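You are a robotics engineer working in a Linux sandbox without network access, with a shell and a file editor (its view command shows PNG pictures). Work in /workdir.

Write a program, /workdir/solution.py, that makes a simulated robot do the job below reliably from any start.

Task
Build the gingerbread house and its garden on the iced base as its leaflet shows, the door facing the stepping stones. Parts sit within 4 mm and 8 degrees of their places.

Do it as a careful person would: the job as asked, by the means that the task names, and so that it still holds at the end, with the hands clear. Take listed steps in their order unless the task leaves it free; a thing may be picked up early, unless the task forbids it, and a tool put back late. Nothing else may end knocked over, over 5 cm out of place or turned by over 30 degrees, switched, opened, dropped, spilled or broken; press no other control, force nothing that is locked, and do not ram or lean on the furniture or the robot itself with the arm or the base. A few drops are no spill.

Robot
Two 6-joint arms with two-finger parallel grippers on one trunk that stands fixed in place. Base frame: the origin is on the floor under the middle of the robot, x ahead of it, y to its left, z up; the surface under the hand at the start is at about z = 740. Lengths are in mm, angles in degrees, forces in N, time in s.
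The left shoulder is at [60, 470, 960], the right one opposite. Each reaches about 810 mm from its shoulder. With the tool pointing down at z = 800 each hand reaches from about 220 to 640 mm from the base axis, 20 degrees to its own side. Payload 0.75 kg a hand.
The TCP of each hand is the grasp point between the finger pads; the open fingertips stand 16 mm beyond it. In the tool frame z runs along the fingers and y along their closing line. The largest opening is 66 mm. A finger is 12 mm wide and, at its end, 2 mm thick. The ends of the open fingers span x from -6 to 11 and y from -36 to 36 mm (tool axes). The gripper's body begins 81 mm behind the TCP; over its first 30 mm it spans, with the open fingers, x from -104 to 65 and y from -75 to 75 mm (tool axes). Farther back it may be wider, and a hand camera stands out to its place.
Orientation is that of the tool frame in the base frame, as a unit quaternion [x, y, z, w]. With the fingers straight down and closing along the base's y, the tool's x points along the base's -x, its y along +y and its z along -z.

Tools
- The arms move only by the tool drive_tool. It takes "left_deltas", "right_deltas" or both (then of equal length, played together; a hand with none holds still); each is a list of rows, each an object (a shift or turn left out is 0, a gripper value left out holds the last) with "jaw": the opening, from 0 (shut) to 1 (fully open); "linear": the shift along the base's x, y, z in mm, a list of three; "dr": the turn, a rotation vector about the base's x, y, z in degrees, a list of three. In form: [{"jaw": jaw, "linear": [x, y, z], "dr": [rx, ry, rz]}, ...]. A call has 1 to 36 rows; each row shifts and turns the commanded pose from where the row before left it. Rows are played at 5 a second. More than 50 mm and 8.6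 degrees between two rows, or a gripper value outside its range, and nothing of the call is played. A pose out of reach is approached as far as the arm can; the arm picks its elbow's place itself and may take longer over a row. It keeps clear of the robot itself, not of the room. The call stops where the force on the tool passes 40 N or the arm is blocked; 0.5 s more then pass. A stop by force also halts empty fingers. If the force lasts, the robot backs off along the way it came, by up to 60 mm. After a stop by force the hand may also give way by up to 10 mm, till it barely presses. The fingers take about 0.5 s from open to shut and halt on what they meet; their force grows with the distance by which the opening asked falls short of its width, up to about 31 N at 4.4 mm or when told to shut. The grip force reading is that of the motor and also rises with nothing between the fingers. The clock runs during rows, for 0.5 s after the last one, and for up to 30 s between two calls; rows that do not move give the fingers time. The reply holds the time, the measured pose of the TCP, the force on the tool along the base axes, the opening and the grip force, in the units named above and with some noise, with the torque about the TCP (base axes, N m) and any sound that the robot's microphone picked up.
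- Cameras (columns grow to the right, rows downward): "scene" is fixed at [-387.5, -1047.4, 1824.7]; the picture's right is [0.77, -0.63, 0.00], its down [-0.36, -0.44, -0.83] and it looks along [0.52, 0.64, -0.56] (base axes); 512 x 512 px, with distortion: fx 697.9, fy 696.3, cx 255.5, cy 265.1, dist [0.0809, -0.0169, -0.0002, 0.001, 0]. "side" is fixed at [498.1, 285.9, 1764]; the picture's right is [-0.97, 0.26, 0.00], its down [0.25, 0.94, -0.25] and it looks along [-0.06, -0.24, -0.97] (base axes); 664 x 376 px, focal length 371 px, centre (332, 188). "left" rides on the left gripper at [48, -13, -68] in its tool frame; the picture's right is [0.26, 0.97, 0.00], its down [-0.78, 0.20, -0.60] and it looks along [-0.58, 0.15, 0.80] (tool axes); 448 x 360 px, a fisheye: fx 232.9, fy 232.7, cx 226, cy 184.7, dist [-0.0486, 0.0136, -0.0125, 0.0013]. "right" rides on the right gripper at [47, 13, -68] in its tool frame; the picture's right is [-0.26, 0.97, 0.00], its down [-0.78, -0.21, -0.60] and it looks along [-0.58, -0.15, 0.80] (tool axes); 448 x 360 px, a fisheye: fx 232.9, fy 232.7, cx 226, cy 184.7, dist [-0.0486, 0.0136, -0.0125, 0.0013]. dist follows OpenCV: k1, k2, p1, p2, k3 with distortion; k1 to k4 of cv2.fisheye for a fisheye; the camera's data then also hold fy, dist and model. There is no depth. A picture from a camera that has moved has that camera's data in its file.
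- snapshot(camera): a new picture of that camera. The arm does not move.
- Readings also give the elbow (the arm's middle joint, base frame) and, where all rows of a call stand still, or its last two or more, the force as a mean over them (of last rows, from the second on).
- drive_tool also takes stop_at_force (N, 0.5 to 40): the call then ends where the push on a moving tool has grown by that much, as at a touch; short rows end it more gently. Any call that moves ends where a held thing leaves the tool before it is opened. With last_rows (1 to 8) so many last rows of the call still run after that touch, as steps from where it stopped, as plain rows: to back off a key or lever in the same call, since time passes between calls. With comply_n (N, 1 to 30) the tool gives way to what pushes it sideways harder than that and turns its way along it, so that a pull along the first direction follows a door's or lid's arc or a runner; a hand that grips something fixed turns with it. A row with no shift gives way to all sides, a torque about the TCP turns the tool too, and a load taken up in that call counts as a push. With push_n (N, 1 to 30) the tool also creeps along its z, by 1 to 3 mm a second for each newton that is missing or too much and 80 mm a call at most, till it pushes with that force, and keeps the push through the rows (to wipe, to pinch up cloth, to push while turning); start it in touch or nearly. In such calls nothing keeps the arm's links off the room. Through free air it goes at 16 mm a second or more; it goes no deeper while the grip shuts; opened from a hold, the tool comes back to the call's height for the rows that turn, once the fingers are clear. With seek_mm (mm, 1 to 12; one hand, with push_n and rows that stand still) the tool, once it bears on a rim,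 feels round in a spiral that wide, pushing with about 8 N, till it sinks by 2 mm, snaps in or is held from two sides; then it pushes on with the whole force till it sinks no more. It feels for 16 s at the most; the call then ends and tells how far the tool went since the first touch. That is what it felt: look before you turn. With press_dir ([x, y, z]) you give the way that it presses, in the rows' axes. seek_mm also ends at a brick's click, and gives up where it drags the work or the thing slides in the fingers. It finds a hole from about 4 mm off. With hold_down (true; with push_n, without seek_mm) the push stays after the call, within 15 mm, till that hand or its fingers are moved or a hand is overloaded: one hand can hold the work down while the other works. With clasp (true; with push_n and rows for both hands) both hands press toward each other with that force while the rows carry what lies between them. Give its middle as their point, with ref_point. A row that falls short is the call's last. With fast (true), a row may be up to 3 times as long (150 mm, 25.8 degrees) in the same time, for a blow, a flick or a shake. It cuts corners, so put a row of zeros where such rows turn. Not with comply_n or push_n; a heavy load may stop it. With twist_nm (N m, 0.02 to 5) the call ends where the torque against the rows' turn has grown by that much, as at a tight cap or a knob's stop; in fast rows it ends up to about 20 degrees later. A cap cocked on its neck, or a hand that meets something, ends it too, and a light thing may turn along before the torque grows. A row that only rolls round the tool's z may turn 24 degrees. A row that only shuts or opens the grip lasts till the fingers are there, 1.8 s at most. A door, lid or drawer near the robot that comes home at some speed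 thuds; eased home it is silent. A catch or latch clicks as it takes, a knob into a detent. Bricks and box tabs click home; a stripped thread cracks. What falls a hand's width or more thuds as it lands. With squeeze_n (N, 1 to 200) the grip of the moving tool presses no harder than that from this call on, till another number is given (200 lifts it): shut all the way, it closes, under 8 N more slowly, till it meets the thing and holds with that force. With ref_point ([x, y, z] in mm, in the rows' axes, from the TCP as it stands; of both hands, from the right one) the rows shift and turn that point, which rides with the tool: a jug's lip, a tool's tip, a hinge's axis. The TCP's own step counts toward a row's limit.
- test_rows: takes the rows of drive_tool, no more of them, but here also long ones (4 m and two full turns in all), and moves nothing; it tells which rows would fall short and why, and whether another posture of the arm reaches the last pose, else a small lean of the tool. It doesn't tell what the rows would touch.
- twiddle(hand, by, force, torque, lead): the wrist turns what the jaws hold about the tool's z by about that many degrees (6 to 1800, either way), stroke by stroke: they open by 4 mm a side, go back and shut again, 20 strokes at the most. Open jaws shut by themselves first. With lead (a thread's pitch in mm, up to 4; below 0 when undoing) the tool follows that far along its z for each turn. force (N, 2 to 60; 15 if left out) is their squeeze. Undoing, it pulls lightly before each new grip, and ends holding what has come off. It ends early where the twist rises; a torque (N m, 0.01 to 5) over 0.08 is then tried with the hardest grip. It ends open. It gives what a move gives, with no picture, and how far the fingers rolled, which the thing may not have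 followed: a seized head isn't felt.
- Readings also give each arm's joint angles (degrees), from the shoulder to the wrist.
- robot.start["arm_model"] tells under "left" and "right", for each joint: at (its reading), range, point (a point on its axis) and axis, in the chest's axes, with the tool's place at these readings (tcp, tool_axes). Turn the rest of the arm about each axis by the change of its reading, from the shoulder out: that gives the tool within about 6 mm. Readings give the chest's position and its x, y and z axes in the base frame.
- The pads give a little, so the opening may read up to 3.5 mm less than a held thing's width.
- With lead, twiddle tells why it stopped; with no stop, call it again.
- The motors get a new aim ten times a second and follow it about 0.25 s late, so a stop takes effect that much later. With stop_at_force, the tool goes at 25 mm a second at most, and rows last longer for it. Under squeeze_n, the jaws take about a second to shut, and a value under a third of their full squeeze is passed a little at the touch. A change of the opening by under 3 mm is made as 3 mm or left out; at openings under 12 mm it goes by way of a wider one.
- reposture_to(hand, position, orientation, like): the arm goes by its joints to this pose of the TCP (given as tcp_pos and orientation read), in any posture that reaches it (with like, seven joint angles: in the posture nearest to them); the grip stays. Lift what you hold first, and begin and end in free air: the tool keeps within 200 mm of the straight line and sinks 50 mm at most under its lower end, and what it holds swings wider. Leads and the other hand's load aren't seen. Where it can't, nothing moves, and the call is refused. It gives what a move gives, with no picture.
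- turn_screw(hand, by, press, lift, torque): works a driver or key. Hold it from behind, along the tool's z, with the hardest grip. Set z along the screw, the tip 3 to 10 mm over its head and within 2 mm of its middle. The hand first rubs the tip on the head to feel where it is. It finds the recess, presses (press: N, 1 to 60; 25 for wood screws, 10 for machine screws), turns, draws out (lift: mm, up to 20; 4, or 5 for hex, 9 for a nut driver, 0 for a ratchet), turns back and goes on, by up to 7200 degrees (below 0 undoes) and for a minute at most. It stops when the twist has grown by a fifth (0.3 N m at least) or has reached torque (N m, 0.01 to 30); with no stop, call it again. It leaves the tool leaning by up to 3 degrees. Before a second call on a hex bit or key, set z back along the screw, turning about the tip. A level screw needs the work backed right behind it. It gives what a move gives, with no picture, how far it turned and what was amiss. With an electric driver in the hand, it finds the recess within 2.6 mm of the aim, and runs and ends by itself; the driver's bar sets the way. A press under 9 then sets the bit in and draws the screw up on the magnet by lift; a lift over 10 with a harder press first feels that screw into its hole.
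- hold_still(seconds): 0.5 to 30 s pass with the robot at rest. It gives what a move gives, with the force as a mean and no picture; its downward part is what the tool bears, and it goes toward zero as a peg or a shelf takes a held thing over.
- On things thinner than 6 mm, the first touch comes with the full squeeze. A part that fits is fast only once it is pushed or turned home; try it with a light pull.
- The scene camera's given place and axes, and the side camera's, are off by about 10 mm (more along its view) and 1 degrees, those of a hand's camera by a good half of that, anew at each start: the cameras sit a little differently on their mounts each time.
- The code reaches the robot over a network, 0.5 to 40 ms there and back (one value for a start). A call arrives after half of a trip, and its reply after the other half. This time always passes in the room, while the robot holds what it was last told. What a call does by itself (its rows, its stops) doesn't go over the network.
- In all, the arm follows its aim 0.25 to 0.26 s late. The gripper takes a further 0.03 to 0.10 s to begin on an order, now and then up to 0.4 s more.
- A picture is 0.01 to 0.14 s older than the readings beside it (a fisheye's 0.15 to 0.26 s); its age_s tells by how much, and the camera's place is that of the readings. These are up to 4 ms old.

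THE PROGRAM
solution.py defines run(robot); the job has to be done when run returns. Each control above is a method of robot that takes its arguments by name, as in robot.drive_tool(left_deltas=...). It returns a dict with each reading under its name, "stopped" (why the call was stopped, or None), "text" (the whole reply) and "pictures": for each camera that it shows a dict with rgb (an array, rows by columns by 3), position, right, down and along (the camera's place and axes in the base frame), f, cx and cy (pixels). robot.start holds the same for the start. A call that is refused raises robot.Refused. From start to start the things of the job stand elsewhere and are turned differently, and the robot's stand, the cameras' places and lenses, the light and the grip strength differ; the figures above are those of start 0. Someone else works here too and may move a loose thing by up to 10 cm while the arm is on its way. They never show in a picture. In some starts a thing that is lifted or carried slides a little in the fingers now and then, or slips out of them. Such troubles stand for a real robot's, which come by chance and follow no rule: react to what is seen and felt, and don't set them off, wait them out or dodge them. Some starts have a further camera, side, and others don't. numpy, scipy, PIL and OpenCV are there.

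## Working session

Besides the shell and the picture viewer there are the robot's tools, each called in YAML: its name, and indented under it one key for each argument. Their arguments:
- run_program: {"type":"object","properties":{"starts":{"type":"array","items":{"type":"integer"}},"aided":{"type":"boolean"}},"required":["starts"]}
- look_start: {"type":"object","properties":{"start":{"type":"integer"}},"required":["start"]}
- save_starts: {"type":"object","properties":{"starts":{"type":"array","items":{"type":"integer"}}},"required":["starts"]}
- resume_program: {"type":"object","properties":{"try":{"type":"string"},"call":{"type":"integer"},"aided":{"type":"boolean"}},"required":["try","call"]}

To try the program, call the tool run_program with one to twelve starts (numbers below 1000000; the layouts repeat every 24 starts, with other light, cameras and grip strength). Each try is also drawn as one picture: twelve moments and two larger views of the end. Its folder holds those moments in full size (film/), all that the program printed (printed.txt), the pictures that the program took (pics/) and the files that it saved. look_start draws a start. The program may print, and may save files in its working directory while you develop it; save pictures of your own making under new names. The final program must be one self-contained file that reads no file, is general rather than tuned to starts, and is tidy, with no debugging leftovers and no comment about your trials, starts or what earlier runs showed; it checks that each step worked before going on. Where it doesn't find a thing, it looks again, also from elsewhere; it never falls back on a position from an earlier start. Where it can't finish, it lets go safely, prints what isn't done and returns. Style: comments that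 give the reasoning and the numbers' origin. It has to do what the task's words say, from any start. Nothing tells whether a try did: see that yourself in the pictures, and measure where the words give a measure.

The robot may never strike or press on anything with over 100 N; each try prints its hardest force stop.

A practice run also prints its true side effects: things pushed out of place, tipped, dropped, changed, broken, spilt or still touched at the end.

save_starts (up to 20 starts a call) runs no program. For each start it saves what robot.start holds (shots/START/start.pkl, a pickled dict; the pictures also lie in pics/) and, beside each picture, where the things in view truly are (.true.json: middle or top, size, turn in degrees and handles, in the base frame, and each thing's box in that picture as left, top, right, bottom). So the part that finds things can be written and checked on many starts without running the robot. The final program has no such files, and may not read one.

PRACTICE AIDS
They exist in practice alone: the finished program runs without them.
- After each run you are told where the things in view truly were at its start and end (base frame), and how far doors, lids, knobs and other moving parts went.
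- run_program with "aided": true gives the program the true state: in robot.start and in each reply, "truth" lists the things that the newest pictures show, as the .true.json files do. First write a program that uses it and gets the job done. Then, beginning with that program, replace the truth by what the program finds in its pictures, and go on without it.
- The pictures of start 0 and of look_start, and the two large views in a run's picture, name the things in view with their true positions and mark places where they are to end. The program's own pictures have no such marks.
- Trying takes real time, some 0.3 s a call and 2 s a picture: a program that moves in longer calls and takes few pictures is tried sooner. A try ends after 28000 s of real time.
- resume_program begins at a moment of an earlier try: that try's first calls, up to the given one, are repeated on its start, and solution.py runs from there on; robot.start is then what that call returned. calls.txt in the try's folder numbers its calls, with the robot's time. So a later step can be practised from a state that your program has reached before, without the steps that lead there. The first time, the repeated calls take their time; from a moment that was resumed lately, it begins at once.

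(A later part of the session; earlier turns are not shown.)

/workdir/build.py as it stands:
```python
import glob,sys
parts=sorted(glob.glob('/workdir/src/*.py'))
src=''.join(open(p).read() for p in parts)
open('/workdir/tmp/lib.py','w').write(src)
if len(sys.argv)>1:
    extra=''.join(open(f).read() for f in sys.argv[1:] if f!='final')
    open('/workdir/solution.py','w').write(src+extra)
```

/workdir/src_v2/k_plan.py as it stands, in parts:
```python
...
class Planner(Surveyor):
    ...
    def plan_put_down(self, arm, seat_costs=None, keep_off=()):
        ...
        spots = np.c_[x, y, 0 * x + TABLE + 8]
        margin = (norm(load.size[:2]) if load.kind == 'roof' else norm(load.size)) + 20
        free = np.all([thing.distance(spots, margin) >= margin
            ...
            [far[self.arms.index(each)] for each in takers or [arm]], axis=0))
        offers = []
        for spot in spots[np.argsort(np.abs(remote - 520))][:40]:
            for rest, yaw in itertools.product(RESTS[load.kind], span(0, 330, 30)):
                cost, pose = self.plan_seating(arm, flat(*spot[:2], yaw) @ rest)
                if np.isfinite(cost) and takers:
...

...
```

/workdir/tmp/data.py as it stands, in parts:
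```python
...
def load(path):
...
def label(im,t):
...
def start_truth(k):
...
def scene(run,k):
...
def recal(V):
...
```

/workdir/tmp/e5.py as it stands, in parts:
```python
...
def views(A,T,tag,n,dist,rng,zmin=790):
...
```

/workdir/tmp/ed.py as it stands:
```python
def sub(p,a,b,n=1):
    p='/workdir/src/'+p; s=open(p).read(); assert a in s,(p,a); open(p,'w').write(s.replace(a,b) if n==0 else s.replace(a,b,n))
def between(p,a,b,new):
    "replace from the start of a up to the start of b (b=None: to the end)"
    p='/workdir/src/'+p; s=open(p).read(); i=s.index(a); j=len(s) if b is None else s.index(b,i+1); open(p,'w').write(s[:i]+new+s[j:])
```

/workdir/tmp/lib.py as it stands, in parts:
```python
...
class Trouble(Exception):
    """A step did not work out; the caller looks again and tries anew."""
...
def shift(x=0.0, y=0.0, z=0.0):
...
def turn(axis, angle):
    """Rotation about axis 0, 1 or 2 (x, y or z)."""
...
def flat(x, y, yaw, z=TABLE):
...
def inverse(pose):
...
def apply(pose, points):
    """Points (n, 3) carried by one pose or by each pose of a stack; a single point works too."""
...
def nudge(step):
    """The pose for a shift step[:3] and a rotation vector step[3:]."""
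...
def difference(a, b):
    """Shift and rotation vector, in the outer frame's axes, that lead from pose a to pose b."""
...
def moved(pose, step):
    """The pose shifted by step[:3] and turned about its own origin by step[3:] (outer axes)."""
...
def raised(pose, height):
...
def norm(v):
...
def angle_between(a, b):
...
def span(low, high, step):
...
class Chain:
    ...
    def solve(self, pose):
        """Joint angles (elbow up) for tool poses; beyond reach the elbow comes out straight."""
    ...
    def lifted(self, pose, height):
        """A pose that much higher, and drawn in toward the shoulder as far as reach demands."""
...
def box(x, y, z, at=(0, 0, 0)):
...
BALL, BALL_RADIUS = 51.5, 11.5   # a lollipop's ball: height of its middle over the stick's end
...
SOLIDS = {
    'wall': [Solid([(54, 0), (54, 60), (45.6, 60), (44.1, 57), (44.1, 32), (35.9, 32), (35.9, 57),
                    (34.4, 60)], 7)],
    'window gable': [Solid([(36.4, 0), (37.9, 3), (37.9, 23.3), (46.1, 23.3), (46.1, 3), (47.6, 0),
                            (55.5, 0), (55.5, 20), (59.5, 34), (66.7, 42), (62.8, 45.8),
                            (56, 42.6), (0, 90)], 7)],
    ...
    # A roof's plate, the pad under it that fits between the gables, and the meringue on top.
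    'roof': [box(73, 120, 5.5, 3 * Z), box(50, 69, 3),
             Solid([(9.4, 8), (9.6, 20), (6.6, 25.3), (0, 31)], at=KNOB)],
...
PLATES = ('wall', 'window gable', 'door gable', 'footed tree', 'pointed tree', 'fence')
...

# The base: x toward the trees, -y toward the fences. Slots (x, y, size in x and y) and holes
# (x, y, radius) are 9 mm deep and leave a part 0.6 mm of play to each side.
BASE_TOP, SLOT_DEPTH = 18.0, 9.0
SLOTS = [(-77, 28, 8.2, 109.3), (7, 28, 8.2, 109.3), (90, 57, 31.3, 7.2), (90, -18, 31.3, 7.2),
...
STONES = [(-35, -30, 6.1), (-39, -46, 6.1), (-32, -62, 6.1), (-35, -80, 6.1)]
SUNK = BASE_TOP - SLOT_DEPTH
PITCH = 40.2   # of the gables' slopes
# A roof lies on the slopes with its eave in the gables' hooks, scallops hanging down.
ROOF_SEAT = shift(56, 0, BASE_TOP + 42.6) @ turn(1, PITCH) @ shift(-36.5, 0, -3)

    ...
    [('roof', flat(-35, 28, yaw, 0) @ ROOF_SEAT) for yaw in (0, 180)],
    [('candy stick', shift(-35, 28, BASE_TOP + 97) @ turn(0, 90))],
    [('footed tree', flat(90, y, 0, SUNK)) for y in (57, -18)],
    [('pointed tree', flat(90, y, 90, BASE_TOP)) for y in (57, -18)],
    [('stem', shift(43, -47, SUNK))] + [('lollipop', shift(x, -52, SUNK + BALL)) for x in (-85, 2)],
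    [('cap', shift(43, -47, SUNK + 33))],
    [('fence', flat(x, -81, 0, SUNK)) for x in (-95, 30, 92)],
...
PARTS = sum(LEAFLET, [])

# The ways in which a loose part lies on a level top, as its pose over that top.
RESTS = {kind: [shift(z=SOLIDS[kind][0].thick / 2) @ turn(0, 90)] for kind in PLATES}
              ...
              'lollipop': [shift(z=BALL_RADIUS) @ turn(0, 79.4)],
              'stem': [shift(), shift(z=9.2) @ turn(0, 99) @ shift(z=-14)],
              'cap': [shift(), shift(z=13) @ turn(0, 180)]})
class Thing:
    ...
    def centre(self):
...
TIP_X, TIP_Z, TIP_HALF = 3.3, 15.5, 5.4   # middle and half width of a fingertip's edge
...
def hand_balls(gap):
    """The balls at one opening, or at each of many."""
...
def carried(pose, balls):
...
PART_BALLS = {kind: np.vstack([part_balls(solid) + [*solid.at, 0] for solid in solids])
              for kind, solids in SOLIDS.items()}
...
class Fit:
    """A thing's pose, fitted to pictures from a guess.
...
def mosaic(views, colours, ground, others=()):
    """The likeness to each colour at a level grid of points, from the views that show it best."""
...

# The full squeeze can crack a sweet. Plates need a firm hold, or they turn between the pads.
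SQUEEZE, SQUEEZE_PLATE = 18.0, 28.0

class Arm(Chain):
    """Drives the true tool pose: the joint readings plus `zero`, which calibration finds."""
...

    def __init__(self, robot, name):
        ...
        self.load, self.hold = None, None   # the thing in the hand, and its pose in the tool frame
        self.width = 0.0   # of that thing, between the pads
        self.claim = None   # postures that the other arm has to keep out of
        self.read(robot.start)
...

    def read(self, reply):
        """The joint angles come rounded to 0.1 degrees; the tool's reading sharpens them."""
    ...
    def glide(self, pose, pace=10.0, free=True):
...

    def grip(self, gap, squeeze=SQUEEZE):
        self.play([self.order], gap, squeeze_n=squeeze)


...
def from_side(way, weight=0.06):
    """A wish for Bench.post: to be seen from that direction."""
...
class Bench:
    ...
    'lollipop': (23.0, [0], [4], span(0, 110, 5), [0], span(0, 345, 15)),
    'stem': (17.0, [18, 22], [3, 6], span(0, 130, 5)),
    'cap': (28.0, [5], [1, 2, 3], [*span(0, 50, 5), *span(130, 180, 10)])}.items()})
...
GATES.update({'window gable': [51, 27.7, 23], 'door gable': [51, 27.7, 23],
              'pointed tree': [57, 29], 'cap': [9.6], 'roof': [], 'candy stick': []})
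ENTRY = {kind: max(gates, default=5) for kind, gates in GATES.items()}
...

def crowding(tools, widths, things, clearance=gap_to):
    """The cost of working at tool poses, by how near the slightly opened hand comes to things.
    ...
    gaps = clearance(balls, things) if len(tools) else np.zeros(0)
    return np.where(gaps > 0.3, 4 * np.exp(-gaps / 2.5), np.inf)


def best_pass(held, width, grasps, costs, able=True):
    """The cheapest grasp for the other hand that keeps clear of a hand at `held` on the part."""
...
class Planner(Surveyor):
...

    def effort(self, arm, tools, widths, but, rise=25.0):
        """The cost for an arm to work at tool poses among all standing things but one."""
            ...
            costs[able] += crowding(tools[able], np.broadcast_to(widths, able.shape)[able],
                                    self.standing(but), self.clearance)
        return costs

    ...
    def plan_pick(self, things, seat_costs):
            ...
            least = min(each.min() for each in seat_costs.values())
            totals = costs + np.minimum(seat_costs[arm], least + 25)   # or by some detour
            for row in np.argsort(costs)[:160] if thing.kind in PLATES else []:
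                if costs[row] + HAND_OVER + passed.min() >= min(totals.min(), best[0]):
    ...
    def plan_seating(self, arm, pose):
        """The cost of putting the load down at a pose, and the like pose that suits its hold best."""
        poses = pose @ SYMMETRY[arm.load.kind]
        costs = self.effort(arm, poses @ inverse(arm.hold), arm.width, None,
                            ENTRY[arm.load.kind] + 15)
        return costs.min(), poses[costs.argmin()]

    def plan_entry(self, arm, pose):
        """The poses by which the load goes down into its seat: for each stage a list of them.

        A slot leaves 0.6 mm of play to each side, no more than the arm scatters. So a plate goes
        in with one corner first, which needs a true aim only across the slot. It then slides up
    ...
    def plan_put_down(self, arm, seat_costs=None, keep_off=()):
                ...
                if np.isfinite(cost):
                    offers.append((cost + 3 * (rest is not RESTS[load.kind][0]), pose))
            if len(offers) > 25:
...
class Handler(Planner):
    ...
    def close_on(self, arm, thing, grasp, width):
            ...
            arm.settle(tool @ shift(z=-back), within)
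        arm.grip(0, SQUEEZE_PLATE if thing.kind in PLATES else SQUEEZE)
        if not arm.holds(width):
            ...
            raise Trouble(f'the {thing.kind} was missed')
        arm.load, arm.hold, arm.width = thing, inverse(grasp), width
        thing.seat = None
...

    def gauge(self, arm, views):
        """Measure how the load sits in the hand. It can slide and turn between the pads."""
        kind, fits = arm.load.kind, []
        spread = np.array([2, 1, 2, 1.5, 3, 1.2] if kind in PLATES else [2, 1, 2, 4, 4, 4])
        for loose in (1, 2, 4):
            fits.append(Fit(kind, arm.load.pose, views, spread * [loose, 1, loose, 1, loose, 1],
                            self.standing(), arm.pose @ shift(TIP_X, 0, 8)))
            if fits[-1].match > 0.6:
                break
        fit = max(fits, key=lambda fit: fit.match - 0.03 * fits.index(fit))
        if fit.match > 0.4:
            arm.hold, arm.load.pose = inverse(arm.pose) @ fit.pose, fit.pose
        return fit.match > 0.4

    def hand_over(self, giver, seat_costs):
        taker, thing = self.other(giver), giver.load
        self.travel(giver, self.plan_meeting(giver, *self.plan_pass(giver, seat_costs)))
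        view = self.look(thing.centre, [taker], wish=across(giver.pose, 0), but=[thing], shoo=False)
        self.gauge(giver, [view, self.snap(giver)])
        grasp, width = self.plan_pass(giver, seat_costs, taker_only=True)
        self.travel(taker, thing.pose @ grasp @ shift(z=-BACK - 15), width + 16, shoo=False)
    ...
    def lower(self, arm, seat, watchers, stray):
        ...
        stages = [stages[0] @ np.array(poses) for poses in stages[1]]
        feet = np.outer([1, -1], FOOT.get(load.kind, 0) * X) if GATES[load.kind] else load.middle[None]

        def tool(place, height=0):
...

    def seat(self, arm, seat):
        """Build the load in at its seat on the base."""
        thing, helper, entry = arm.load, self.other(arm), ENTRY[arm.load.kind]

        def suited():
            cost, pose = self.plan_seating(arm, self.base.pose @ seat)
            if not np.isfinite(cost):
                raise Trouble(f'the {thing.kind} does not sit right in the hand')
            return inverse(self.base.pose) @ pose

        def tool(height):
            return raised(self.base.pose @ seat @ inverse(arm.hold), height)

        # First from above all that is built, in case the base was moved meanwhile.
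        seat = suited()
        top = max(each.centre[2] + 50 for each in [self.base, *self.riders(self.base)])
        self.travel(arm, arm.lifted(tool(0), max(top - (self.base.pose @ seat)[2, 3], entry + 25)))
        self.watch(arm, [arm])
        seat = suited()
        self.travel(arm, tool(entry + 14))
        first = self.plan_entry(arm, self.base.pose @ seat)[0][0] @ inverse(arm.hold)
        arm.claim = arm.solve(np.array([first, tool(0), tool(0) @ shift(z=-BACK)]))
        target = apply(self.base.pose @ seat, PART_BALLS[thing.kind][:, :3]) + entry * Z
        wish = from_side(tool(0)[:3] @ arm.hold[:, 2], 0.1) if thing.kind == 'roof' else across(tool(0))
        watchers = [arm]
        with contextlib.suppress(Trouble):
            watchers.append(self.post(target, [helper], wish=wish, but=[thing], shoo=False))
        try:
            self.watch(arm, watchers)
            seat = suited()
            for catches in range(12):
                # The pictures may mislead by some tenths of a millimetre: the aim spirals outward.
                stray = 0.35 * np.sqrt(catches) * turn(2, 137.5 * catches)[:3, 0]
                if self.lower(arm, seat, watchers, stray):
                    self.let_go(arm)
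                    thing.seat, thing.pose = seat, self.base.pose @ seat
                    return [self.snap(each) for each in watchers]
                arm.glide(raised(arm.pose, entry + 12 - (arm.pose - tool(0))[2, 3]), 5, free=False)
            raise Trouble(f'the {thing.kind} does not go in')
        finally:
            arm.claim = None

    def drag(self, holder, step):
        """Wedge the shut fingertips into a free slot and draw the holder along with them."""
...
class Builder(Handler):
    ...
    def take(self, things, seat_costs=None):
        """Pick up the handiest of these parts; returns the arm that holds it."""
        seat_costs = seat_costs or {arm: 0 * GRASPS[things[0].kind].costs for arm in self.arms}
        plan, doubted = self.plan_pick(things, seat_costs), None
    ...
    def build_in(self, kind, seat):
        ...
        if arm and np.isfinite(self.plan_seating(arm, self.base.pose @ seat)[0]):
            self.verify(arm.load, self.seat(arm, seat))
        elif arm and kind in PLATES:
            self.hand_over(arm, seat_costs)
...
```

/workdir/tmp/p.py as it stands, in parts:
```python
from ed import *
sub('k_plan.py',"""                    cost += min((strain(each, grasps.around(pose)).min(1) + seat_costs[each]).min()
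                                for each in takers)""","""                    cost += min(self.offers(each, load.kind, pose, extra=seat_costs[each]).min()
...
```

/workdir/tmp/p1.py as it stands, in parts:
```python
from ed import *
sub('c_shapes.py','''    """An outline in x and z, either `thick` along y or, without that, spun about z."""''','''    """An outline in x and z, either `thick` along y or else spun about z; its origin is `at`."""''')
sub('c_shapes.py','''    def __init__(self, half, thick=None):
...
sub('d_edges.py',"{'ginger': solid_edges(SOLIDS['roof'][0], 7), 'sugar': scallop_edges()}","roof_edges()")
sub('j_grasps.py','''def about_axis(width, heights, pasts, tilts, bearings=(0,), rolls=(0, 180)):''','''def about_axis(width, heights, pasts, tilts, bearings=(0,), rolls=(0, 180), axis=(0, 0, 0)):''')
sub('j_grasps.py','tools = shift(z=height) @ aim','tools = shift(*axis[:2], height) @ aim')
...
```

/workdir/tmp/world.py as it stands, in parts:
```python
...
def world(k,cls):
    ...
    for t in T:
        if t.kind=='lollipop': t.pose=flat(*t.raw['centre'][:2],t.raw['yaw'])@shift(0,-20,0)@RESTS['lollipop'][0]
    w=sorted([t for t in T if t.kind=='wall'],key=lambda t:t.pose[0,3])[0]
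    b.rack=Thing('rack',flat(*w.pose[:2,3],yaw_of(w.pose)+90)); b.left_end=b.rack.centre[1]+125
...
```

View /workdir/tmp/a.png

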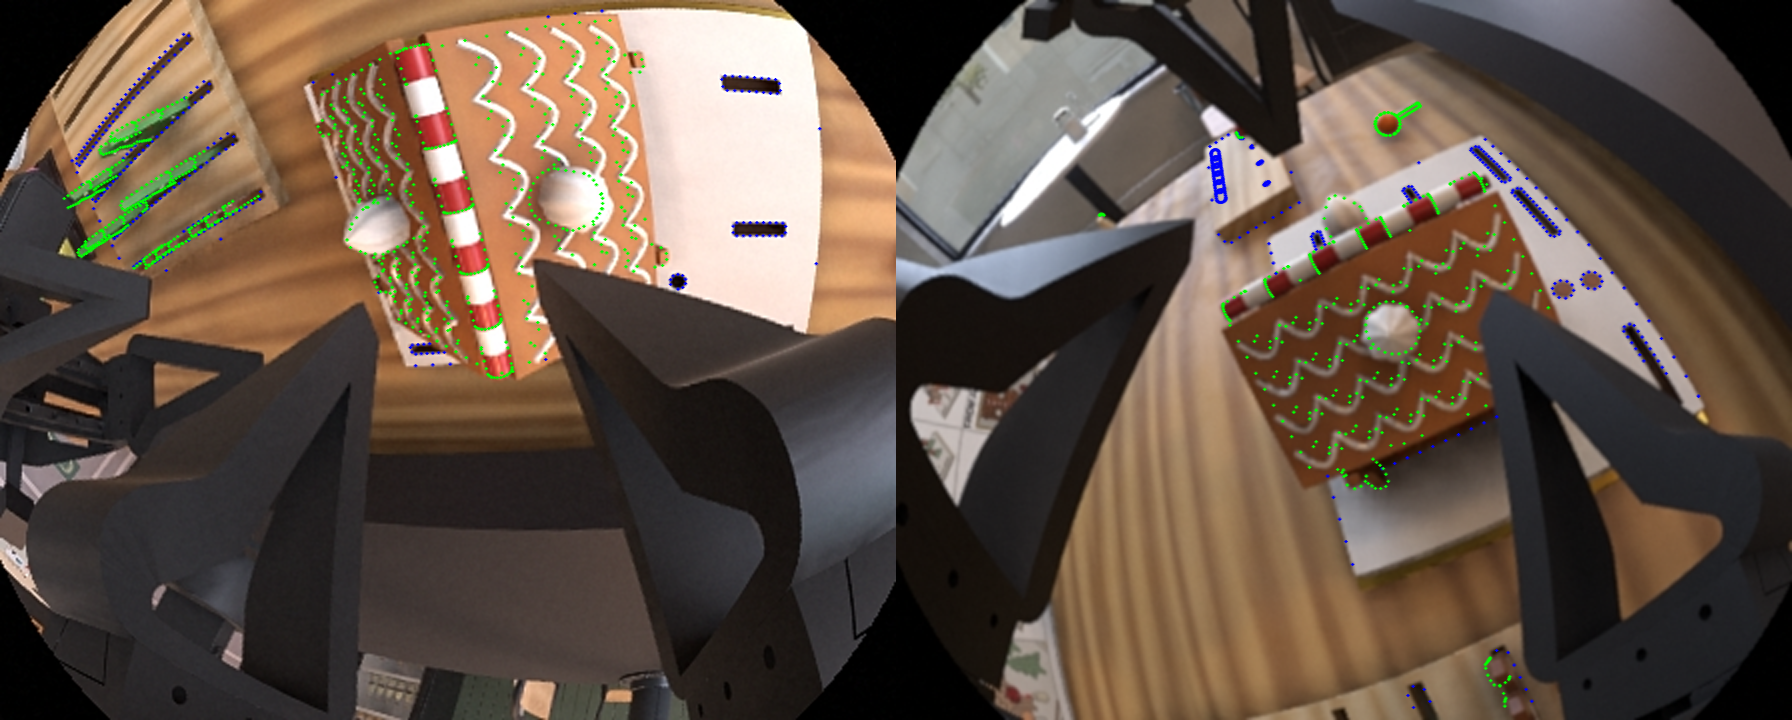

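```bash
cd /workdir/tmp
python3 - <<'E'
from ed import *
# shapes
sub('c_shapes.py',"[box(73, 120, 5.5, 3 * Z), box(50, 69, 3),","[box(73, 120, 6.7, 1.8 * Z), box(50, 69, 1.8),")
sub('c_shapes.py',"""# The base: x toward the trees, -y toward the fences. Slots (x, y, size in x and y) and holes
# (x, y, radius) are 9 mm deep and leave a part 0.6 mm of play to each side.
BASE_TOP, SLOT_DEPTH = 18.0, 9.0""","""# The base: x toward the trees, -y toward the fences. Its slots (x, y, size in x and y) and holes
# (x, y, radius) leave a part some 0.6 mm of play to each side.
BASE_TOP, SLOT_DEPTH, HOLE_DEPTH = 18.0, 9.0, 14.0""")
sub('c_shapes.py',"SUNK = BASE_TOP - SLOT_DEPTH","SUNK, PLANTED = BASE_TOP - SLOT_DEPTH, BASE_TOP - HOLE_DEPTH")
sub('c_shapes.py',"shift(-36.5, 0, -3)","shift(-35.7, 0, -1.8)")
sub('c_shapes.py',"""    [('candy stick', shift(-35, 28, BASE_TOP + 97)""","""    [('candy stick', shift(-35, 28, BASE_TOP + 96.5)""")
sub('c_shapes.py',"""    [('stem', shift(43, -47, SUNK))] + [('lollipop', shift(x, -52, SUNK + BALL)) for x in (-85, 2)],
    [('cap', shift(43, -47, SUNK + 33))],""","""    [('stem', shift(43, -47, PLANTED))]
    + [('lollipop', shift(x, -52, PLANTED + BALL)) for x in (-85, 2)],
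    [('cap', shift(43, -47, PLANTED + 36))],""")
sub('c_shapes.py',"[shift(), shift(z=9.2) @ turn(0, 99) @ shift(z=-14)]","[shift(z=9.2) @ turn(0, 99.4) @ shift(z=-19), shift()]")
sub('c_shapes.py',"# The ways in which a loose part lies on a level top, as its pose over that top.","# The ways in which a loose part lies on a level top, as its pose over that top; steadiest first.")
sub('j_grasps.py',"'stem': (17.0, [18, 22], [3, 6], span(0, 130, 5))","'stem': (18.0, [19, 24], [3, 6], span(0, 130, 5))")
# squeeze
between('f_arm.py',"# The full squeeze","class Arm","""# Plates need a firm hold, or they turn between the pads. Sweets crack under the full squeeze, and
# soft ones keep a dent from 7 N on, which a light squeeze passes a little at the touch.
SQUEEZE = {**dict.fromkeys(PLATES, 25.0),
           'roof': 7.0, 'candy stick': 10.0, 'lollipop': 12.0, 'stem': 4.0, 'cap': 4.0}


""")
sub('f_arm.py',"def grip(self, gap, squeeze=SQUEEZE):","def grip(self, gap, squeeze=18.0):")
sub('f_arm.py',"""        self.width = 0.0   # of that thing, between the pads
""","""        self.grasp, self.width = None, 0.0   # the tool's pose on it as meant, and its width there
""")
sub('l_handle.py',"arm.grip(0, SQUEEZE_PLATE if thing.kind in PLATES else SQUEEZE)","arm.grip(0, SQUEEZE[thing.kind])")
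sub('l_handle.py',"arm.load, arm.hold, arm.width = thing, inverse(grasp), width","arm.load, arm.hold, arm.grasp, arm.width = thing, inverse(grasp), grasp, width")
between('l_handle.py',"    def gauge(","    def hand_over",'''    def gauge(self, arm, views):
        """Measure how the load sits in the hand. It can slide and turn between the pads."""
        kind, pads, fits = arm.load.kind, shift(TIP_X, 0, 8), []
        slip = difference(pads, arm.hold @ arm.grasp @ pads)
        spread = np.array([2, 1, 2, 3, 4, 3])
        if kind in ('candy stick', 'stem') or kind in PLATES and arm.width < 8:
            # Its faces lie flush with the pads, whatever earlier pictures have made of it.
            slip, spread = slip * [1, 0, 1, 0, 1, 0], np.array([2, 0.8, 2, 0.9, 3, 0.9])
        guess = arm.pose @ pads @ nudge(slip) @ inverse(arm.grasp @ pads)
        for loose in (1, 2, 4):
            fits.append(Fit(kind, guess, views, spread * [loose, 1, loose, 1, loose, 1],
                            self.standing(), arm.pose @ pads))
            if fits[-1].match > 0.65:
                break
        fit = max(fits, key=lambda fit: fit.match - 0.04 * fits.index(fit))
        if fit.match > 0.4:
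            arm.hold, arm.load.pose = inverse(arm.pose) @ fit.pose, fit.pose
        return fit.match > 0.4

''')
sub('l_handle.py',"""        view = self.look(thing.centre, [taker], wish=across(giver.pose, 0), but=[thing], shoo=False)
        self.gauge(giver, [view, self.snap(giver)])
""","""        views = [self.snap(giver)]
        with contextlib.suppress(Trouble):
            views.append(self.look(thing.centre, [taker], (170, 220, 280, 350), across(giver.pose, 0),
                                   [thing], shoo=False))
        self.gauge(giver, views)
""")
# planning
sub('k_plan.py',"""'pointed tree': [57, 29], 'cap': [9.6], 'roof': [], 'candy stick': []})""","""'pointed tree': [57, 29], 'stem': [HOLE_DEPTH], 'lollipop': [HOLE_DEPTH],
              'cap': [8], 'roof': [], 'candy stick': []})""")
sub('k_plan.py',"def crowding(tools, widths, things, clearance=gap_to):","def crowding(tools, widths, things, clearance=gap_to, least=0.3):")
sub('k_plan.py',"np.where(gaps > 0.3, 4 * np.exp(-gaps / 2.5), np.inf)","np.where(gaps > least, 4 * np.exp(-gaps / 2.5), np.inf)")
sub('k_plan.py',"def effort(self, arm, tools, widths, but, rise=25.0):","def effort(self, arm, tools, widths, but, rise=25.0, least=0.3):")
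sub('k_plan.py',"self.standing(but), self.clearance)\n        return costs","self.standing(but), self.clearance, least)\n        return costs")
sub('k_plan.py',"""        \"\"\"The cost of putting the load down at a pose, and the like pose that suits its hold best.\"\"\"
        poses = pose @ SYMMETRY[arm.load.kind]
        costs = self.effort(arm, poses @ inverse(arm.hold), arm.width, None,
                            ENTRY[arm.load.kind] + 15)
""","""        \"\"\"The cost of putting the load down at a pose, and the like pose that suits its hold best.

        If the load has slid, the fingertips may land first; it then drops the last 2 mm.
        \"\"\"
        poses = pose @ SYMMETRY[arm.load.kind]
        tools = poses @ inverse(arm.hold)
        costs = self.effort(arm, tools, arm.width, None, ENTRY[arm.load.kind] + 15, -2.0)
        if norm(pose[:3, 3] - arm.load.pose[:3, 3]) < 80:   # so near, it had best not turn much
            costs += angle_between(poses[:, :3, :2].sum(-1), arm.load.pose[:3, :2].sum(-1)) / 10
""")
sub('k_plan.py',"""            totals = costs + np.minimum(seat_costs[arm], least + 25)   # or by some detour
""","""            totals = costs + np.minimum(seat_costs[arm], least + 25 + LAYING[thing.kind])
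""")
sub('k_plan.py',"""def best_pass(""",'''def laying_costs(kind):
    """For each grasp: nothing if the part can be laid on the table with it, else a high cost."""
    tools = GRASPS[kind].around(RESTS[kind][0])
    lowest = carried(tools, hand_balls(GRASPS[kind].widths[:, None] + 7)) @ [0, 0, 1, -1]
    return np.where(((tools[..., 2, 2] < -0.62) & (lowest.min(-1) > -0.5)).any(1), 0.0, 30.0)


LAYING = {kind: laying_costs(kind) for kind in RESTS}


def best_pass(''')
sub('k_plan.py',"offers.append((cost + 3 * (rest is not RESTS[load.kind][0]), pose))","offers.append((cost + 30 * (rest is not RESTS[load.kind][0]), pose))")
sub('m_build.py',"seat_costs or {arm: 0 * GRASPS[things[0].kind].costs for arm in self.arms}","seat_costs or dict.fromkeys(self.arms, LAYING[things[0].kind])")
# seating
sub('l_handle.py',"""        feet = np.outer([1, -1], FOOT.get(load.kind, 0) * X) if GATES[load.kind] else load.middle[None]
""","""        feet = load.middle + np.outer([1, -1], FOOT.get(load.kind, 0) * X)
        feet -= load.size[2] * Z * bool(GATES[load.kind])
""")
between('l_handle.py',"    def seat(","    def drag(",'''    def seat(self, arm, seat):
        """Build the load in at its seat on the base, and return pictures of it.

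        If the load turns out to sit wrong in the hand for that, it is kept and there are none.
        """
        thing, helper, entry = arm.load, self.other(arm), ENTRY[arm.load.kind]

        def suits(most=180.0):
            nonlocal seat
            cost, pose = self.plan_seating(arm, self.base.pose @ seat)
            seat = inverse(self.base.pose) @ pose
            return np.isfinite(cost) and norm(difference(thing.pose, pose)[3:]) <= most

        def tool(height):
            return raised(self.base.pose @ seat @ inverse(arm.hold), height)

        # First from above all that is built, in case the base was moved meanwhile.
        suits()
        top = max(each.centre[2] + 50 for each in [self.base, *self.riders(self.base)])
        self.travel(arm, arm.lifted(tool(0), max(top - (self.base.pose @ seat)[2, 3], entry + 25)))
        self.watch(arm, [arm])
        if not suits():
            return []
        self.travel(arm, tool(entry + 14))
        first = self.plan_entry(arm, self.base.pose @ seat)[0][0] @ inverse(arm.hold)
        arm.claim = arm.solve(np.array([first, tool(0), tool(0) @ shift(z=-BACK)]))
        target = apply(self.base.pose @ seat, PART_BALLS[thing.kind][:, :3]) + entry * Z
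        wish = from_side(tool(0)[:3] @ arm.hold[:, 2], 0.1) if thing.kind == 'roof' else across(tool(0))
        watchers = [arm]
        try:
            with contextlib.suppress(Trouble):
                watchers.append(self.post(target, [helper], wish=wish, but=[thing], shoo=False))
            self.watch(arm, watchers)
            for catches in range(12):
                if not suits(25):
                    return []
                # The pictures may mislead by some tenths of a millimetre: the aim spirals outward.
                stray = 0.35 * np.sqrt(catches) * turn(2, 137.5 * catches)[:3, 0]
                if self.lower(arm, seat, watchers, stray):
                    self.let_go(arm)
                    thing.seat, thing.pose = seat, self.base.pose @ seat
                    return [self.snap(each) for each in watchers]
                arm.glide(raised(arm.pose, entry + 12 - (arm.pose - tool(0))[2, 3]), 5, free=False)
            raise Trouble(f'the {thing.kind} does not go in')
        finally:
            arm.claim = None

''')
sub('m_build.py',"""            self.verify(arm.load, self.seat(arm, seat))
""","""            thing, views = arm.load, self.seat(arm, seat)
            if views:
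                self.verify(thing, views)
""")
E
python3 ../build.py; python3 - <<'E'
import sys; sys.path.insert(0,'/workdir/tmp')
from lib import *
for k in RESTS: print(k,len(LAYING[k]),(LAYING[k]==0).sum())
for (k,_),s in zip(PARTS,Planner.ways_to_seat()): print(k,len(s[0]),s[2].min().round(1),end='; ')
E
timeout 560 python3 fake2.py 0 8 5 14
```

```text
wall 762 400
window gable 372 88
door gable 504 220
footed tree 738 36
pointed tree 592 18
fence 890 344
roof 960 864
candy stick 132 80
lollipop 460 292
stem 216 136
cap 102 58
wall 220 0.0; wall 220 0.0; window gable 144 0.0; door gable 150 0.0; roof 220 0.3; roof 220 0.3; candy stick 220 2.2; footed tree 220 0.2; footed tree 220 0.1; pointed tree 23 3.0; pointed tree 20 3.0; stem 220 1.3; lollipop 220 0.0; lollipop 220 0.0; cap 220 0.1; fence 73 1.3; fence 109 1.1; fence 191 0.7; 0 base [-140.    0.] wall:L>L1 wall:L>L1 wind:L>L1 door:L>L1 roof:R>R1 roof:R_ roof:L>L1 cand:R>R3 foot:L>L1 foot:L>L1 poin:L>L3 poin:L>L2 stem:R>R4 loll:R_ loll:L>L1 TROUBLE no lollipop can be reached [('step', 2301), ('build_in', 2288), ('take', 2216)] | 683 s sim, 26 cpu
8 rack [-140.    0.] roof:R_ loll:RTROUBLE no free spot for the lollipop [('arrange', 2230), ('plan_put_down', 1807)] | 88 s sim, 6 cpu
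5 loll:L_ loll:L_ loll:L_ loll:L_ loll:L_ loll:L_ loll:L_ loll:L_ wall:L>L1 wall:L>L3 wind:L>L5 door:L>L1 roof:R>R5 roof:R_ roof:L>L1 cand:R_ cand:L>L3 TROUBLE no footed tree can be reached [('step', 2301), ('build_in', 2288), ('take', 2216)] | 612 s sim, 24 cpu
14 roof:R_ base [-220.    0.] wall:L>L0 wall:L>L1 wind:L>L0 door:L>L0 roof:R>R1 roof:R_ roof:L>L1 cand:R>R4 foot:L>L3 foot:L>L2 poin:L>L5 poin:L>L3 stem:R>R2 loll:R>R3 loll:R_ loll:R>R1 cap:R>R1 fenc:L>L1 fenc:L>L1 fenc:L>L2 | 939 s sim, 35 cpu
```

```bash
cd /workdir/tmp && python3 - <<'E'
from ed import *
sub('k_plan.py',"norm(load.size)) + 20","norm(load.size)) + 24")
sub('k_plan.py',"""        offers = []
        for spot in spots[np.argsort(np.abs(remote - 520))][:40]:
            for rest, yaw in itertools.product(RESTS[load.kind], span(0, 330, 30)):
""","""        rests = [moved(rest, -apply(rest, load.middle) * [1, 1, 0]) for rest in RESTS[load.kind]]
        offers = []
        for spot in spots[np.argsort(np.abs(remote - 520))][:40]:
            for rest, yaw in itertools.product(rests, span(0, 330, 30)):
""")
sub('k_plan.py',"rest is not RESTS[load.kind][0]","rest is not rests[0]")
E
python3 ../build.py; cat > map.py <<'E'
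from world import *
def draw(b,k=0.55):
    im=np.full((int(760*k),int(1150*k),3),255,np.uint8)
    px=lambda p:np.int32(np.c_[(560-p[...,1].ravel())*k,(900-p[...,0].ravel())*k])
    for t in b.things:
        if t.kind=='leaflet': continue
        for s in SOLIDS[t.kind]:
            c=np.array(list(itertools.product((-1,1),repeat=3)))*s.size+s.centre
            cv2.polylines(im,[cv2.convexHull(px(apply(t.pose,c)))],True,(0,0,200) if t.kind in ('lollipop','stem') else (0,0,0),1,cv2.LINE_AA)
        if t.kind=='lollipop': cv2.circle(im,tuple(map(int,px(t.pose[:3,3])[0])),5,(0,128,255),-1)
    for a in b.arms:
        for r in (600,738): cv2.circle(im,tuple(map(int,px(a.shoulder)[0])),int(r*k),(200,200,200),1)
    return im
if __name__=='__main__':
    ims=[label(draw(world(int(k),Builder)),k) for k in sys.argv[1:]]
    from sv import sheet
    sheet(ims,3)
E
python3 map.py 0 5 8 10 16 18; python3 -c "
from data import *
for k in range(24): print(k,[(t['centre'],t['yaw'],t.get('tilt')) for t in start_truth(k) if t['name']=='lollipop'])"
```

```text
0 [([394.0, -201.0, 776.0], -178.0, 19), ([552.0, -277.0, 747.0], 61.0, 80)]
1 [([375.0, -121.0, 747.0], 175.0, 80), ([308.0, -15.0, 747.0], 91.0, 80)]
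2 [([747.0, -249.0, 747.0], -103.0, 80), ([632.0, -54.0, 747.0], -4.0, 80)]
3 [([361.0, -136.0, 747.0], 164.0, 80), ([281.0, -287.0, 747.0], 37.0, 80)]
4 [([324.0, -1.0, 747.0], 147.0, 80), ([680.0, -104.0, 747.0], -105.0, 80)]
5 [([368.0, 126.0, 747.0], 61.0, 80), ([402.0, 184.0, 747.0], -169.0, 80)]
6 [([582.0, -364.0, 741.0], 166.0, 59), ([325.0, -135.0, 747.0], 176.0, 80)]
7 [([590.0, -344.0, 747.0], 9.0, 80), ([322.0, -270.0, 747.0], 114.0, 80)]
8 [([568.0, -312.0, 747.0], 21.0, 80), ([336.0, -193.0, 748.0], -59.0, 80)]
9 [([309.0, -244.0, 747.0], 160.0, 80), ([383.0, -214.0, 747.0], 15.0, 80)]
10 [([277.0, 54.0, 747.0], 119.0, 80), ([642.0, -230.0, 747.0], 161.0, 80)]
11 [([336.0, -30.0, 747.0], 89.0, 80), ([551.0, -179.0, 747.0], 108.0, 80)]
12 [([259.0, -157.0, 747.0], 78.0, 80), ([391.0, 135.0, 747.0], -65.0, 80)]
13 [([307.0, -306.0, 747.0], 15.0, 80), ([348.0, -72.0, 747.0], -28.0, 80)]
14 [([369.0, -248.0, 747.0], 159.0, 80), ([545.0, -181.0, 747.0], 95.0, 80)]
15 [([292.0, -256.0, 747.0], 82.0, 80), ([215.0, -337.0, 747.0], 152.0, 80)]
16 [([308.0, -168.0, 747.0], -97.0, 80), ([425.0, -163.0, 747.0], 28.0, 80)]
17 [([345.0, -9.0, 747.0], 55.0, 80), ([674.0, -70.0, 747.0], 19.0, 80)]
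18 [([666.0, -254.0, 748.0], 133.0, 80), ([362.0, -71.0, 747.0], 159.0, 80)]
19 [([339.0, -2.0, 747.0], 7.0, 80), ([392.0, -105.0, 747.0], -109.0, 80)]
20 [([445.0, -438.0, 747.0], -68.0, 80), ([482.0, -183.0, 747.0], 65.0, 80)]
21 [([592.0, -307.0, 747.0], -123.0, 80), ([385.0, -70.0, 747.0], -176.0, 80)]
22 [([351.0, 58.0, 747.0], 127.0, 80), ([344.0, -17.0, 747.0], -28.0, 80)]
23 [([341.0, -261.0, 747.0], 160.0, 80), ([404.0, 59.0, 747.0], 170.0, 80)]
```

View /workdir/tmp/a.png

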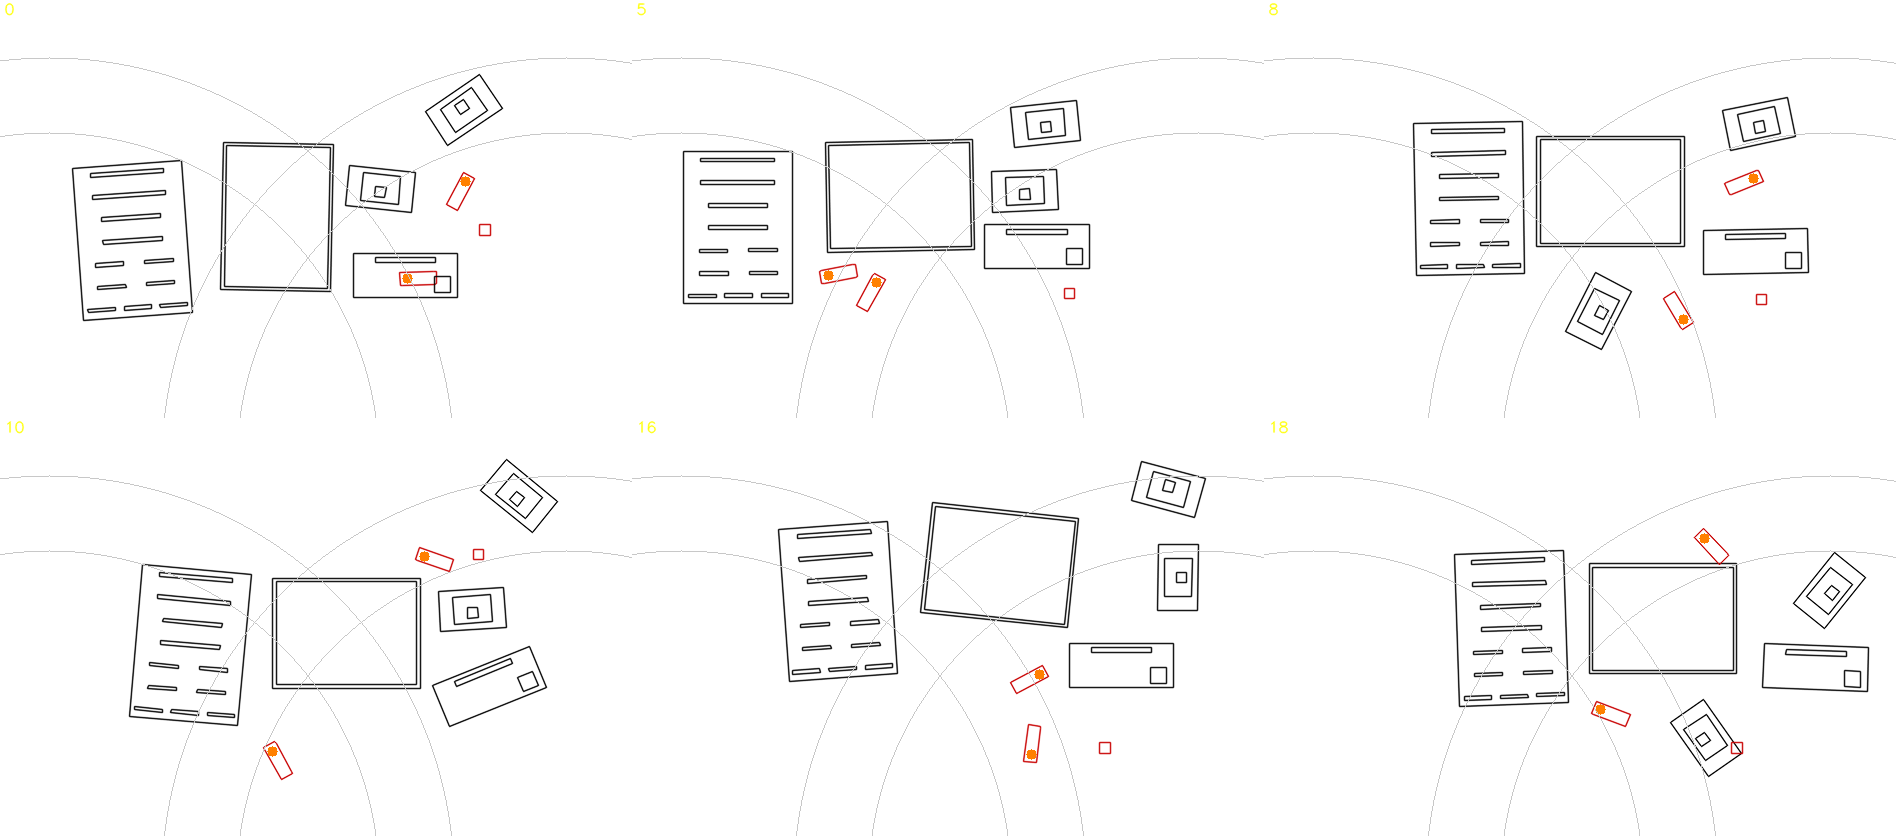

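```bash
cd /workdir/tmp && python3 - <<'E'
s=open('world.py').read()
s=s.replace("@RESTS['lollipop'][0]\n","@RESTS['lollipop'][0] if t.raw['tilt']>30 else flat(*t.raw['centre'][:2],t.raw['yaw'],t.raw['centre'][2]+19)@turn(0,19)\n")
open('world.py','w').write(s)
E
export OMP_NUM_THREADS=1 OPENBLAS_NUM_THREADS=1; (timeout 570 python3 fake2.py 0 8 5 10 16 18 2 4 6 12 > o1.txt 2>&1 &) ; timeout 570 python3 fake2.py 9 11 15 19 21 22 23 1 3 7 > o2.txt 2>&1; sleep 20; cat o1.txt o2.txt
```

```text
0 base [-140.    0.] wall:L>L1 wall:L>L1 wind:L>L1 door:L>L1 roof:R>R1 roof:R_ roof:L>L1 cand:R>R3 foot:L>L1 foot:L>L1 poin:L>L3 poin:L>L2 stem:R>R4 loll:L>L1 loll:R_ loll:L>L1 cap:R>R2 fenc:L>L2 fenc:L>L1 fenc:L>L1 | 917 s sim, 42 cpu
8 rack [-140.    0.] roof:R_ loll:RTROUBLE no free spot for the lollipop [('arrange', 2231), ('plan_put_down', 1808)] | 88 s sim, 8 cpu
5 loll:L_ loll:L_ base [-220.    0.] wall:L>L0 wall:L>L1 wind:L>L0 door:L>L0 roof:R>R1 roof:R_ roof:L>L1 cand:R>R6 foot:L>L2 foot:L>L1 poin:L>L4 poin:L>L3 stem:R>R2 loll:L>L2 loll:R_ loll:R>R3 cap:R>R1 fenc:L>L1 fenc:L>L1 fenc:L>L1 | 982 s sim, 45 cpu
10 loll:L_ base [-200.   40.] wall:L>L1 wall:L>L2 wind:L>L1 door:L>L1 roof:R>R1 roof:R_ roof:R>R1 cand:R>R2 foot:L>L9 foot:L>L4 poin:L~>R1 poin:L~>R2 stem:R>R2 loll:L>L2 loll:R_ loll:R>R1 cap:R>R0 fenc:L>L1 fenc:L>L3 fenc:L>L2 | 985 s sim, 42 cpu
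16 rack [-140.    0.] base [-40.  20.] loll:R_ base [-60.   0.] wall:L>L7 wall:L~>R2 wind:L~>R5 door:L~>R2 roof:R>R2 roof:R_ TROUBLE no free way for the right arm [('step', 2302), ('build_in', 2285), ('<lambda>', 26), ('put_down', 2001), ('travel', 1142)] | 420 s sim, 12 cpu
18 rack [-140.    0.] wall:R>R2 wall:R>R2 wind:R>R4 door:L~>R1 roof:R>R1 roof:R>R3 cand:R>R3 foot:R>R2 foot:R>R1 poin:R>R4 poin:L~>R5 stem:R>R2 loll:R>R2 loll:R_ loll:R>R1 cap:R>R1 fenc:R>R3 fenc:R>R1 fenc:R>R1 rack [140.  -0.] | 1005 s sim, 36 cpu
2 stem:L_ base [-140.  -20.] wall:L>L2 wall:L>L1 wind:L>L0 door:L>L1 roof:R>R2 roof:R>R0 cand:R>R2 foot:L>L0 foot:L>L1 poin:L>L2 poin:L>L2 stem:L>L2 loll:R>R1 loll:R>R3 cap:R>R5 fenc:L~>R1 fenc:L>L2 fenc:L>L1 | 892 s sim, 31 cpu
4 loll:L_ base [-180.    0.] wall:L>L1 wall:L>L0 wind:L>L0 door:L>L1 roof:R>R1 roof:R>R0 cand:R>R2 foot:L>L1 foot:L>L1 poin:L>L2 poin:L>L2 stem:R_ stem:L>L2 loll:L>L4 loll:R>R3 cap:R>R5 fenc:L>L7 fenc:L>L2 fenc:L>L1 | 904 s sim, 35 cpu
6 stem:L_ base [-180.   40.] wall:L>L0 wall:L>L1 wind:L>L0 door:L>L0 roof:R>R1 roof:R_ roof:L>L0 cand:R>R6 foot:L>L2 foot:L>L1 poin:L>L4 poin:L>L3 stem:R>R2 loll:L>L2 loll:R>R6 cap:R>R2 fenc:L>L1 fenc:L>L1 fenc:L>L1 | 909 s sim, 36 cpu
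12 rack [-140.    0.] loll:L_ base [-240.    0.] wall:L>L0 wall:L>L1 wind:L>L1 door:L>L0 roof:R>R1 roof:R_ roof:R>R3 cand:R>R4 foot:L>L3 foot:L>L2 poin:L~>R1 poin:L>L5 stem:R>R2 loll:L>L1 loll:R>R1 cap:R>R1 fenc:L>L1 fenc:L>L2 fenc:L>L2 rack [140.   0.] | 1019 s sim, 37 cpu
9 rack [-100.    0.] base [-100.    0.] wall:L>L2 wall:L>L1 wind:L>L3 door:L>L1 roof:R>R1 roof:R_ roof:R>R2 cand:R>R2 foot:L>L2 foot:L>L1 poin:L>L4 poin:L>L3 stem:R>R3 loll:R_ loll:L>L1 loll:R>R3 cap:R>R2 fenc:L>L3 fenc:L>L1 fenc:L>L1 rack [100.  -0.] | 968 s sim, 44 cpu
11 loll:R_ roof:R_ base [-200.   20.] wall:L>L1 wall:L>L1 wind:L>L0 door:L>L1 roof:R>R2 roof:R>R2 cand:R>R2 foot:L>L2 foot:L>L5 poin:L>L3 poin:L>L4 stem:R>R2 loll:R>R2 loll:R_ loll:R>R1 cap:R>R2 fenc:L>L3 fenc:L~>R3 fenc:L~>R1 | 1010 s sim, 51 cpu
15 base [-180.   80.] wall:L>L2 wall:L>L1 wind:L>L3 door:L>L1 roof:R>R1 roof:R_ roof:R>R2 cand:R>R2 foot:L>L2 foot:L>L1 poin:L>L3 poin:L>L3 stem:R>R3 loll:R_ loll:L>L1 loll:R>R6 cap:R>R2 fenc:L>L3 fenc:L>L1 fenc:L>L1 | 909 s sim, 44 cpu
19 loll:R_ loll:R_ base [-220.    0.] wall:L>L1 wall:L>L2 wind:L>L1 door:L>L1 roof:R>R0 roof:R_ roof:R>R1 cand:R>R2 foot:L~>R1 foot:L>L7 poin:L~>R2 poin:L~>R2 stem:R>R1 loll:R>R1 loll:R>R1 cap:R>R0 fenc:L>L1 fenc:L>L4 fenc:L>L4 | 1011 s sim, 41 cpu
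21 rack [-60.   0.] loll:R_ base [-220.   40.] wall:L>L0 wall:L>L1 wind:L>L0 door:L>L0 roof:R>R1 roof:R_ roof:L>L0 cand:R>R5 foot:L>L2 foot:L>L1 poin:L>L3 poin:L>L3 stem:R>R2 loll:L>L2 loll:R>R4 cap:R>R2 fenc:L>L1 fenc:L>L1 fenc:L>L1 rack [60.  0.] | 966 s sim, 39 cpu
22 loll:L_ loll:R_ base [-220.    0.] wall:L>L0 wall:L>L0 wind:L>L0 door:L>L0 roof:R>R1 roof:R_ roof:L>L1 cand:R>R6 foot:L>L2 foot:L>L1 poin:L>L3 poin:L>L3 stem:R>R2 loll:L>L2 loll:R>R1 cap:R>R1 fenc:L>L1 fenc:L>L1 fenc:L>L1 | 929 s sim, 40 cpu
23 roof:R_ TROUBLE no free way for the right arm [('arrange', 2231), ('<lambda>', 26), ('put_down', 2001), ('travel', 1142)] | 22 s sim, 6 cpu
1 loll:R_ stem:R_ base [-180.    0.] wall:L>L1 wall:L>L1 wind:L>L1 door:L>L1 roof:R>R1 roof:R_ roof:R>R2 cand:R>R3 foot:L>L1 foot:L>L1 poin:L>L2 poin:L>L2 stem:R>R6 loll:L>L2 loll:R_ loll:L>L2 cap:R>R3 fenc:L>L2 fenc:L>L1 fenc:L>L1 | 988 s sim, 44 cpu
3 base [-100.  -40.] wall:L>L1 wall:L>L1 wind:L>L2 door:L>L1 roof:R>R1 roof:R>R1 cand:R>R2 foot:L>L1 foot:L>L1 poin:L>L4 poin:L>L3 stem:R>R3 loll:R_ loll:L>L2 loll:R_ loll:L>L2 cap:R>R2 fenc:L>L2 fenc:L>L1 fenc:L>L1 | 894 s sim, 42 cpu
7 rack [-100.    0.] base [-180.   20.] wall:L>L1 wall:L>L1 wind:L>L0 door:L>L2 roof:R>R2 roof:R>R1 cand:R>R2 foot:L>L1 foot:L>L5 poin:L>L4 poin:L>L5 stem:R>R3 loll:R>R1 loll:R>R2 cap:R>R3 fenc:L~>R3 fenc:L~>R3 fenc:L~>R2 rack [100.  -0.] | 1009 s sim, 38 cpu
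```

```bash
cd /workdir/tmp && python3 - <<'E'
from sv import *
ims=[]
for run,k in (('020',0),('020',6),('020',8),('021',18),('020',5),('021',16)):
    V,T,G=scene(run,k); recal(V); m=mosaic(V,cell=2.0)
    for x in range(200,900,100):
        for y in range(-600,600,100): cv2.circle(m,(int((560-y)/2),int((860-x)/2)),2 if y else 4,(255,0,0),-1)
    ims.append(label(m,k))
sheet(ims,3)
E
```

```text
Traceback (most recent call last):
  File "<stdin>", line 4, in <module>
  File "/workdir/tmp/data.py", line 26, in scene
    V,L=load(f'{run}_start{k}'); tr=start_truth(k); mine=[t for t in V[-1].d['things'] if t[0]=='base'][0][1]
                                                         ~~~~~~~~~~~~~~~~~~~~~~~~~~~~~~~~~~~~~~~~~~~~~~^^^
IndexError: list index out of range
```

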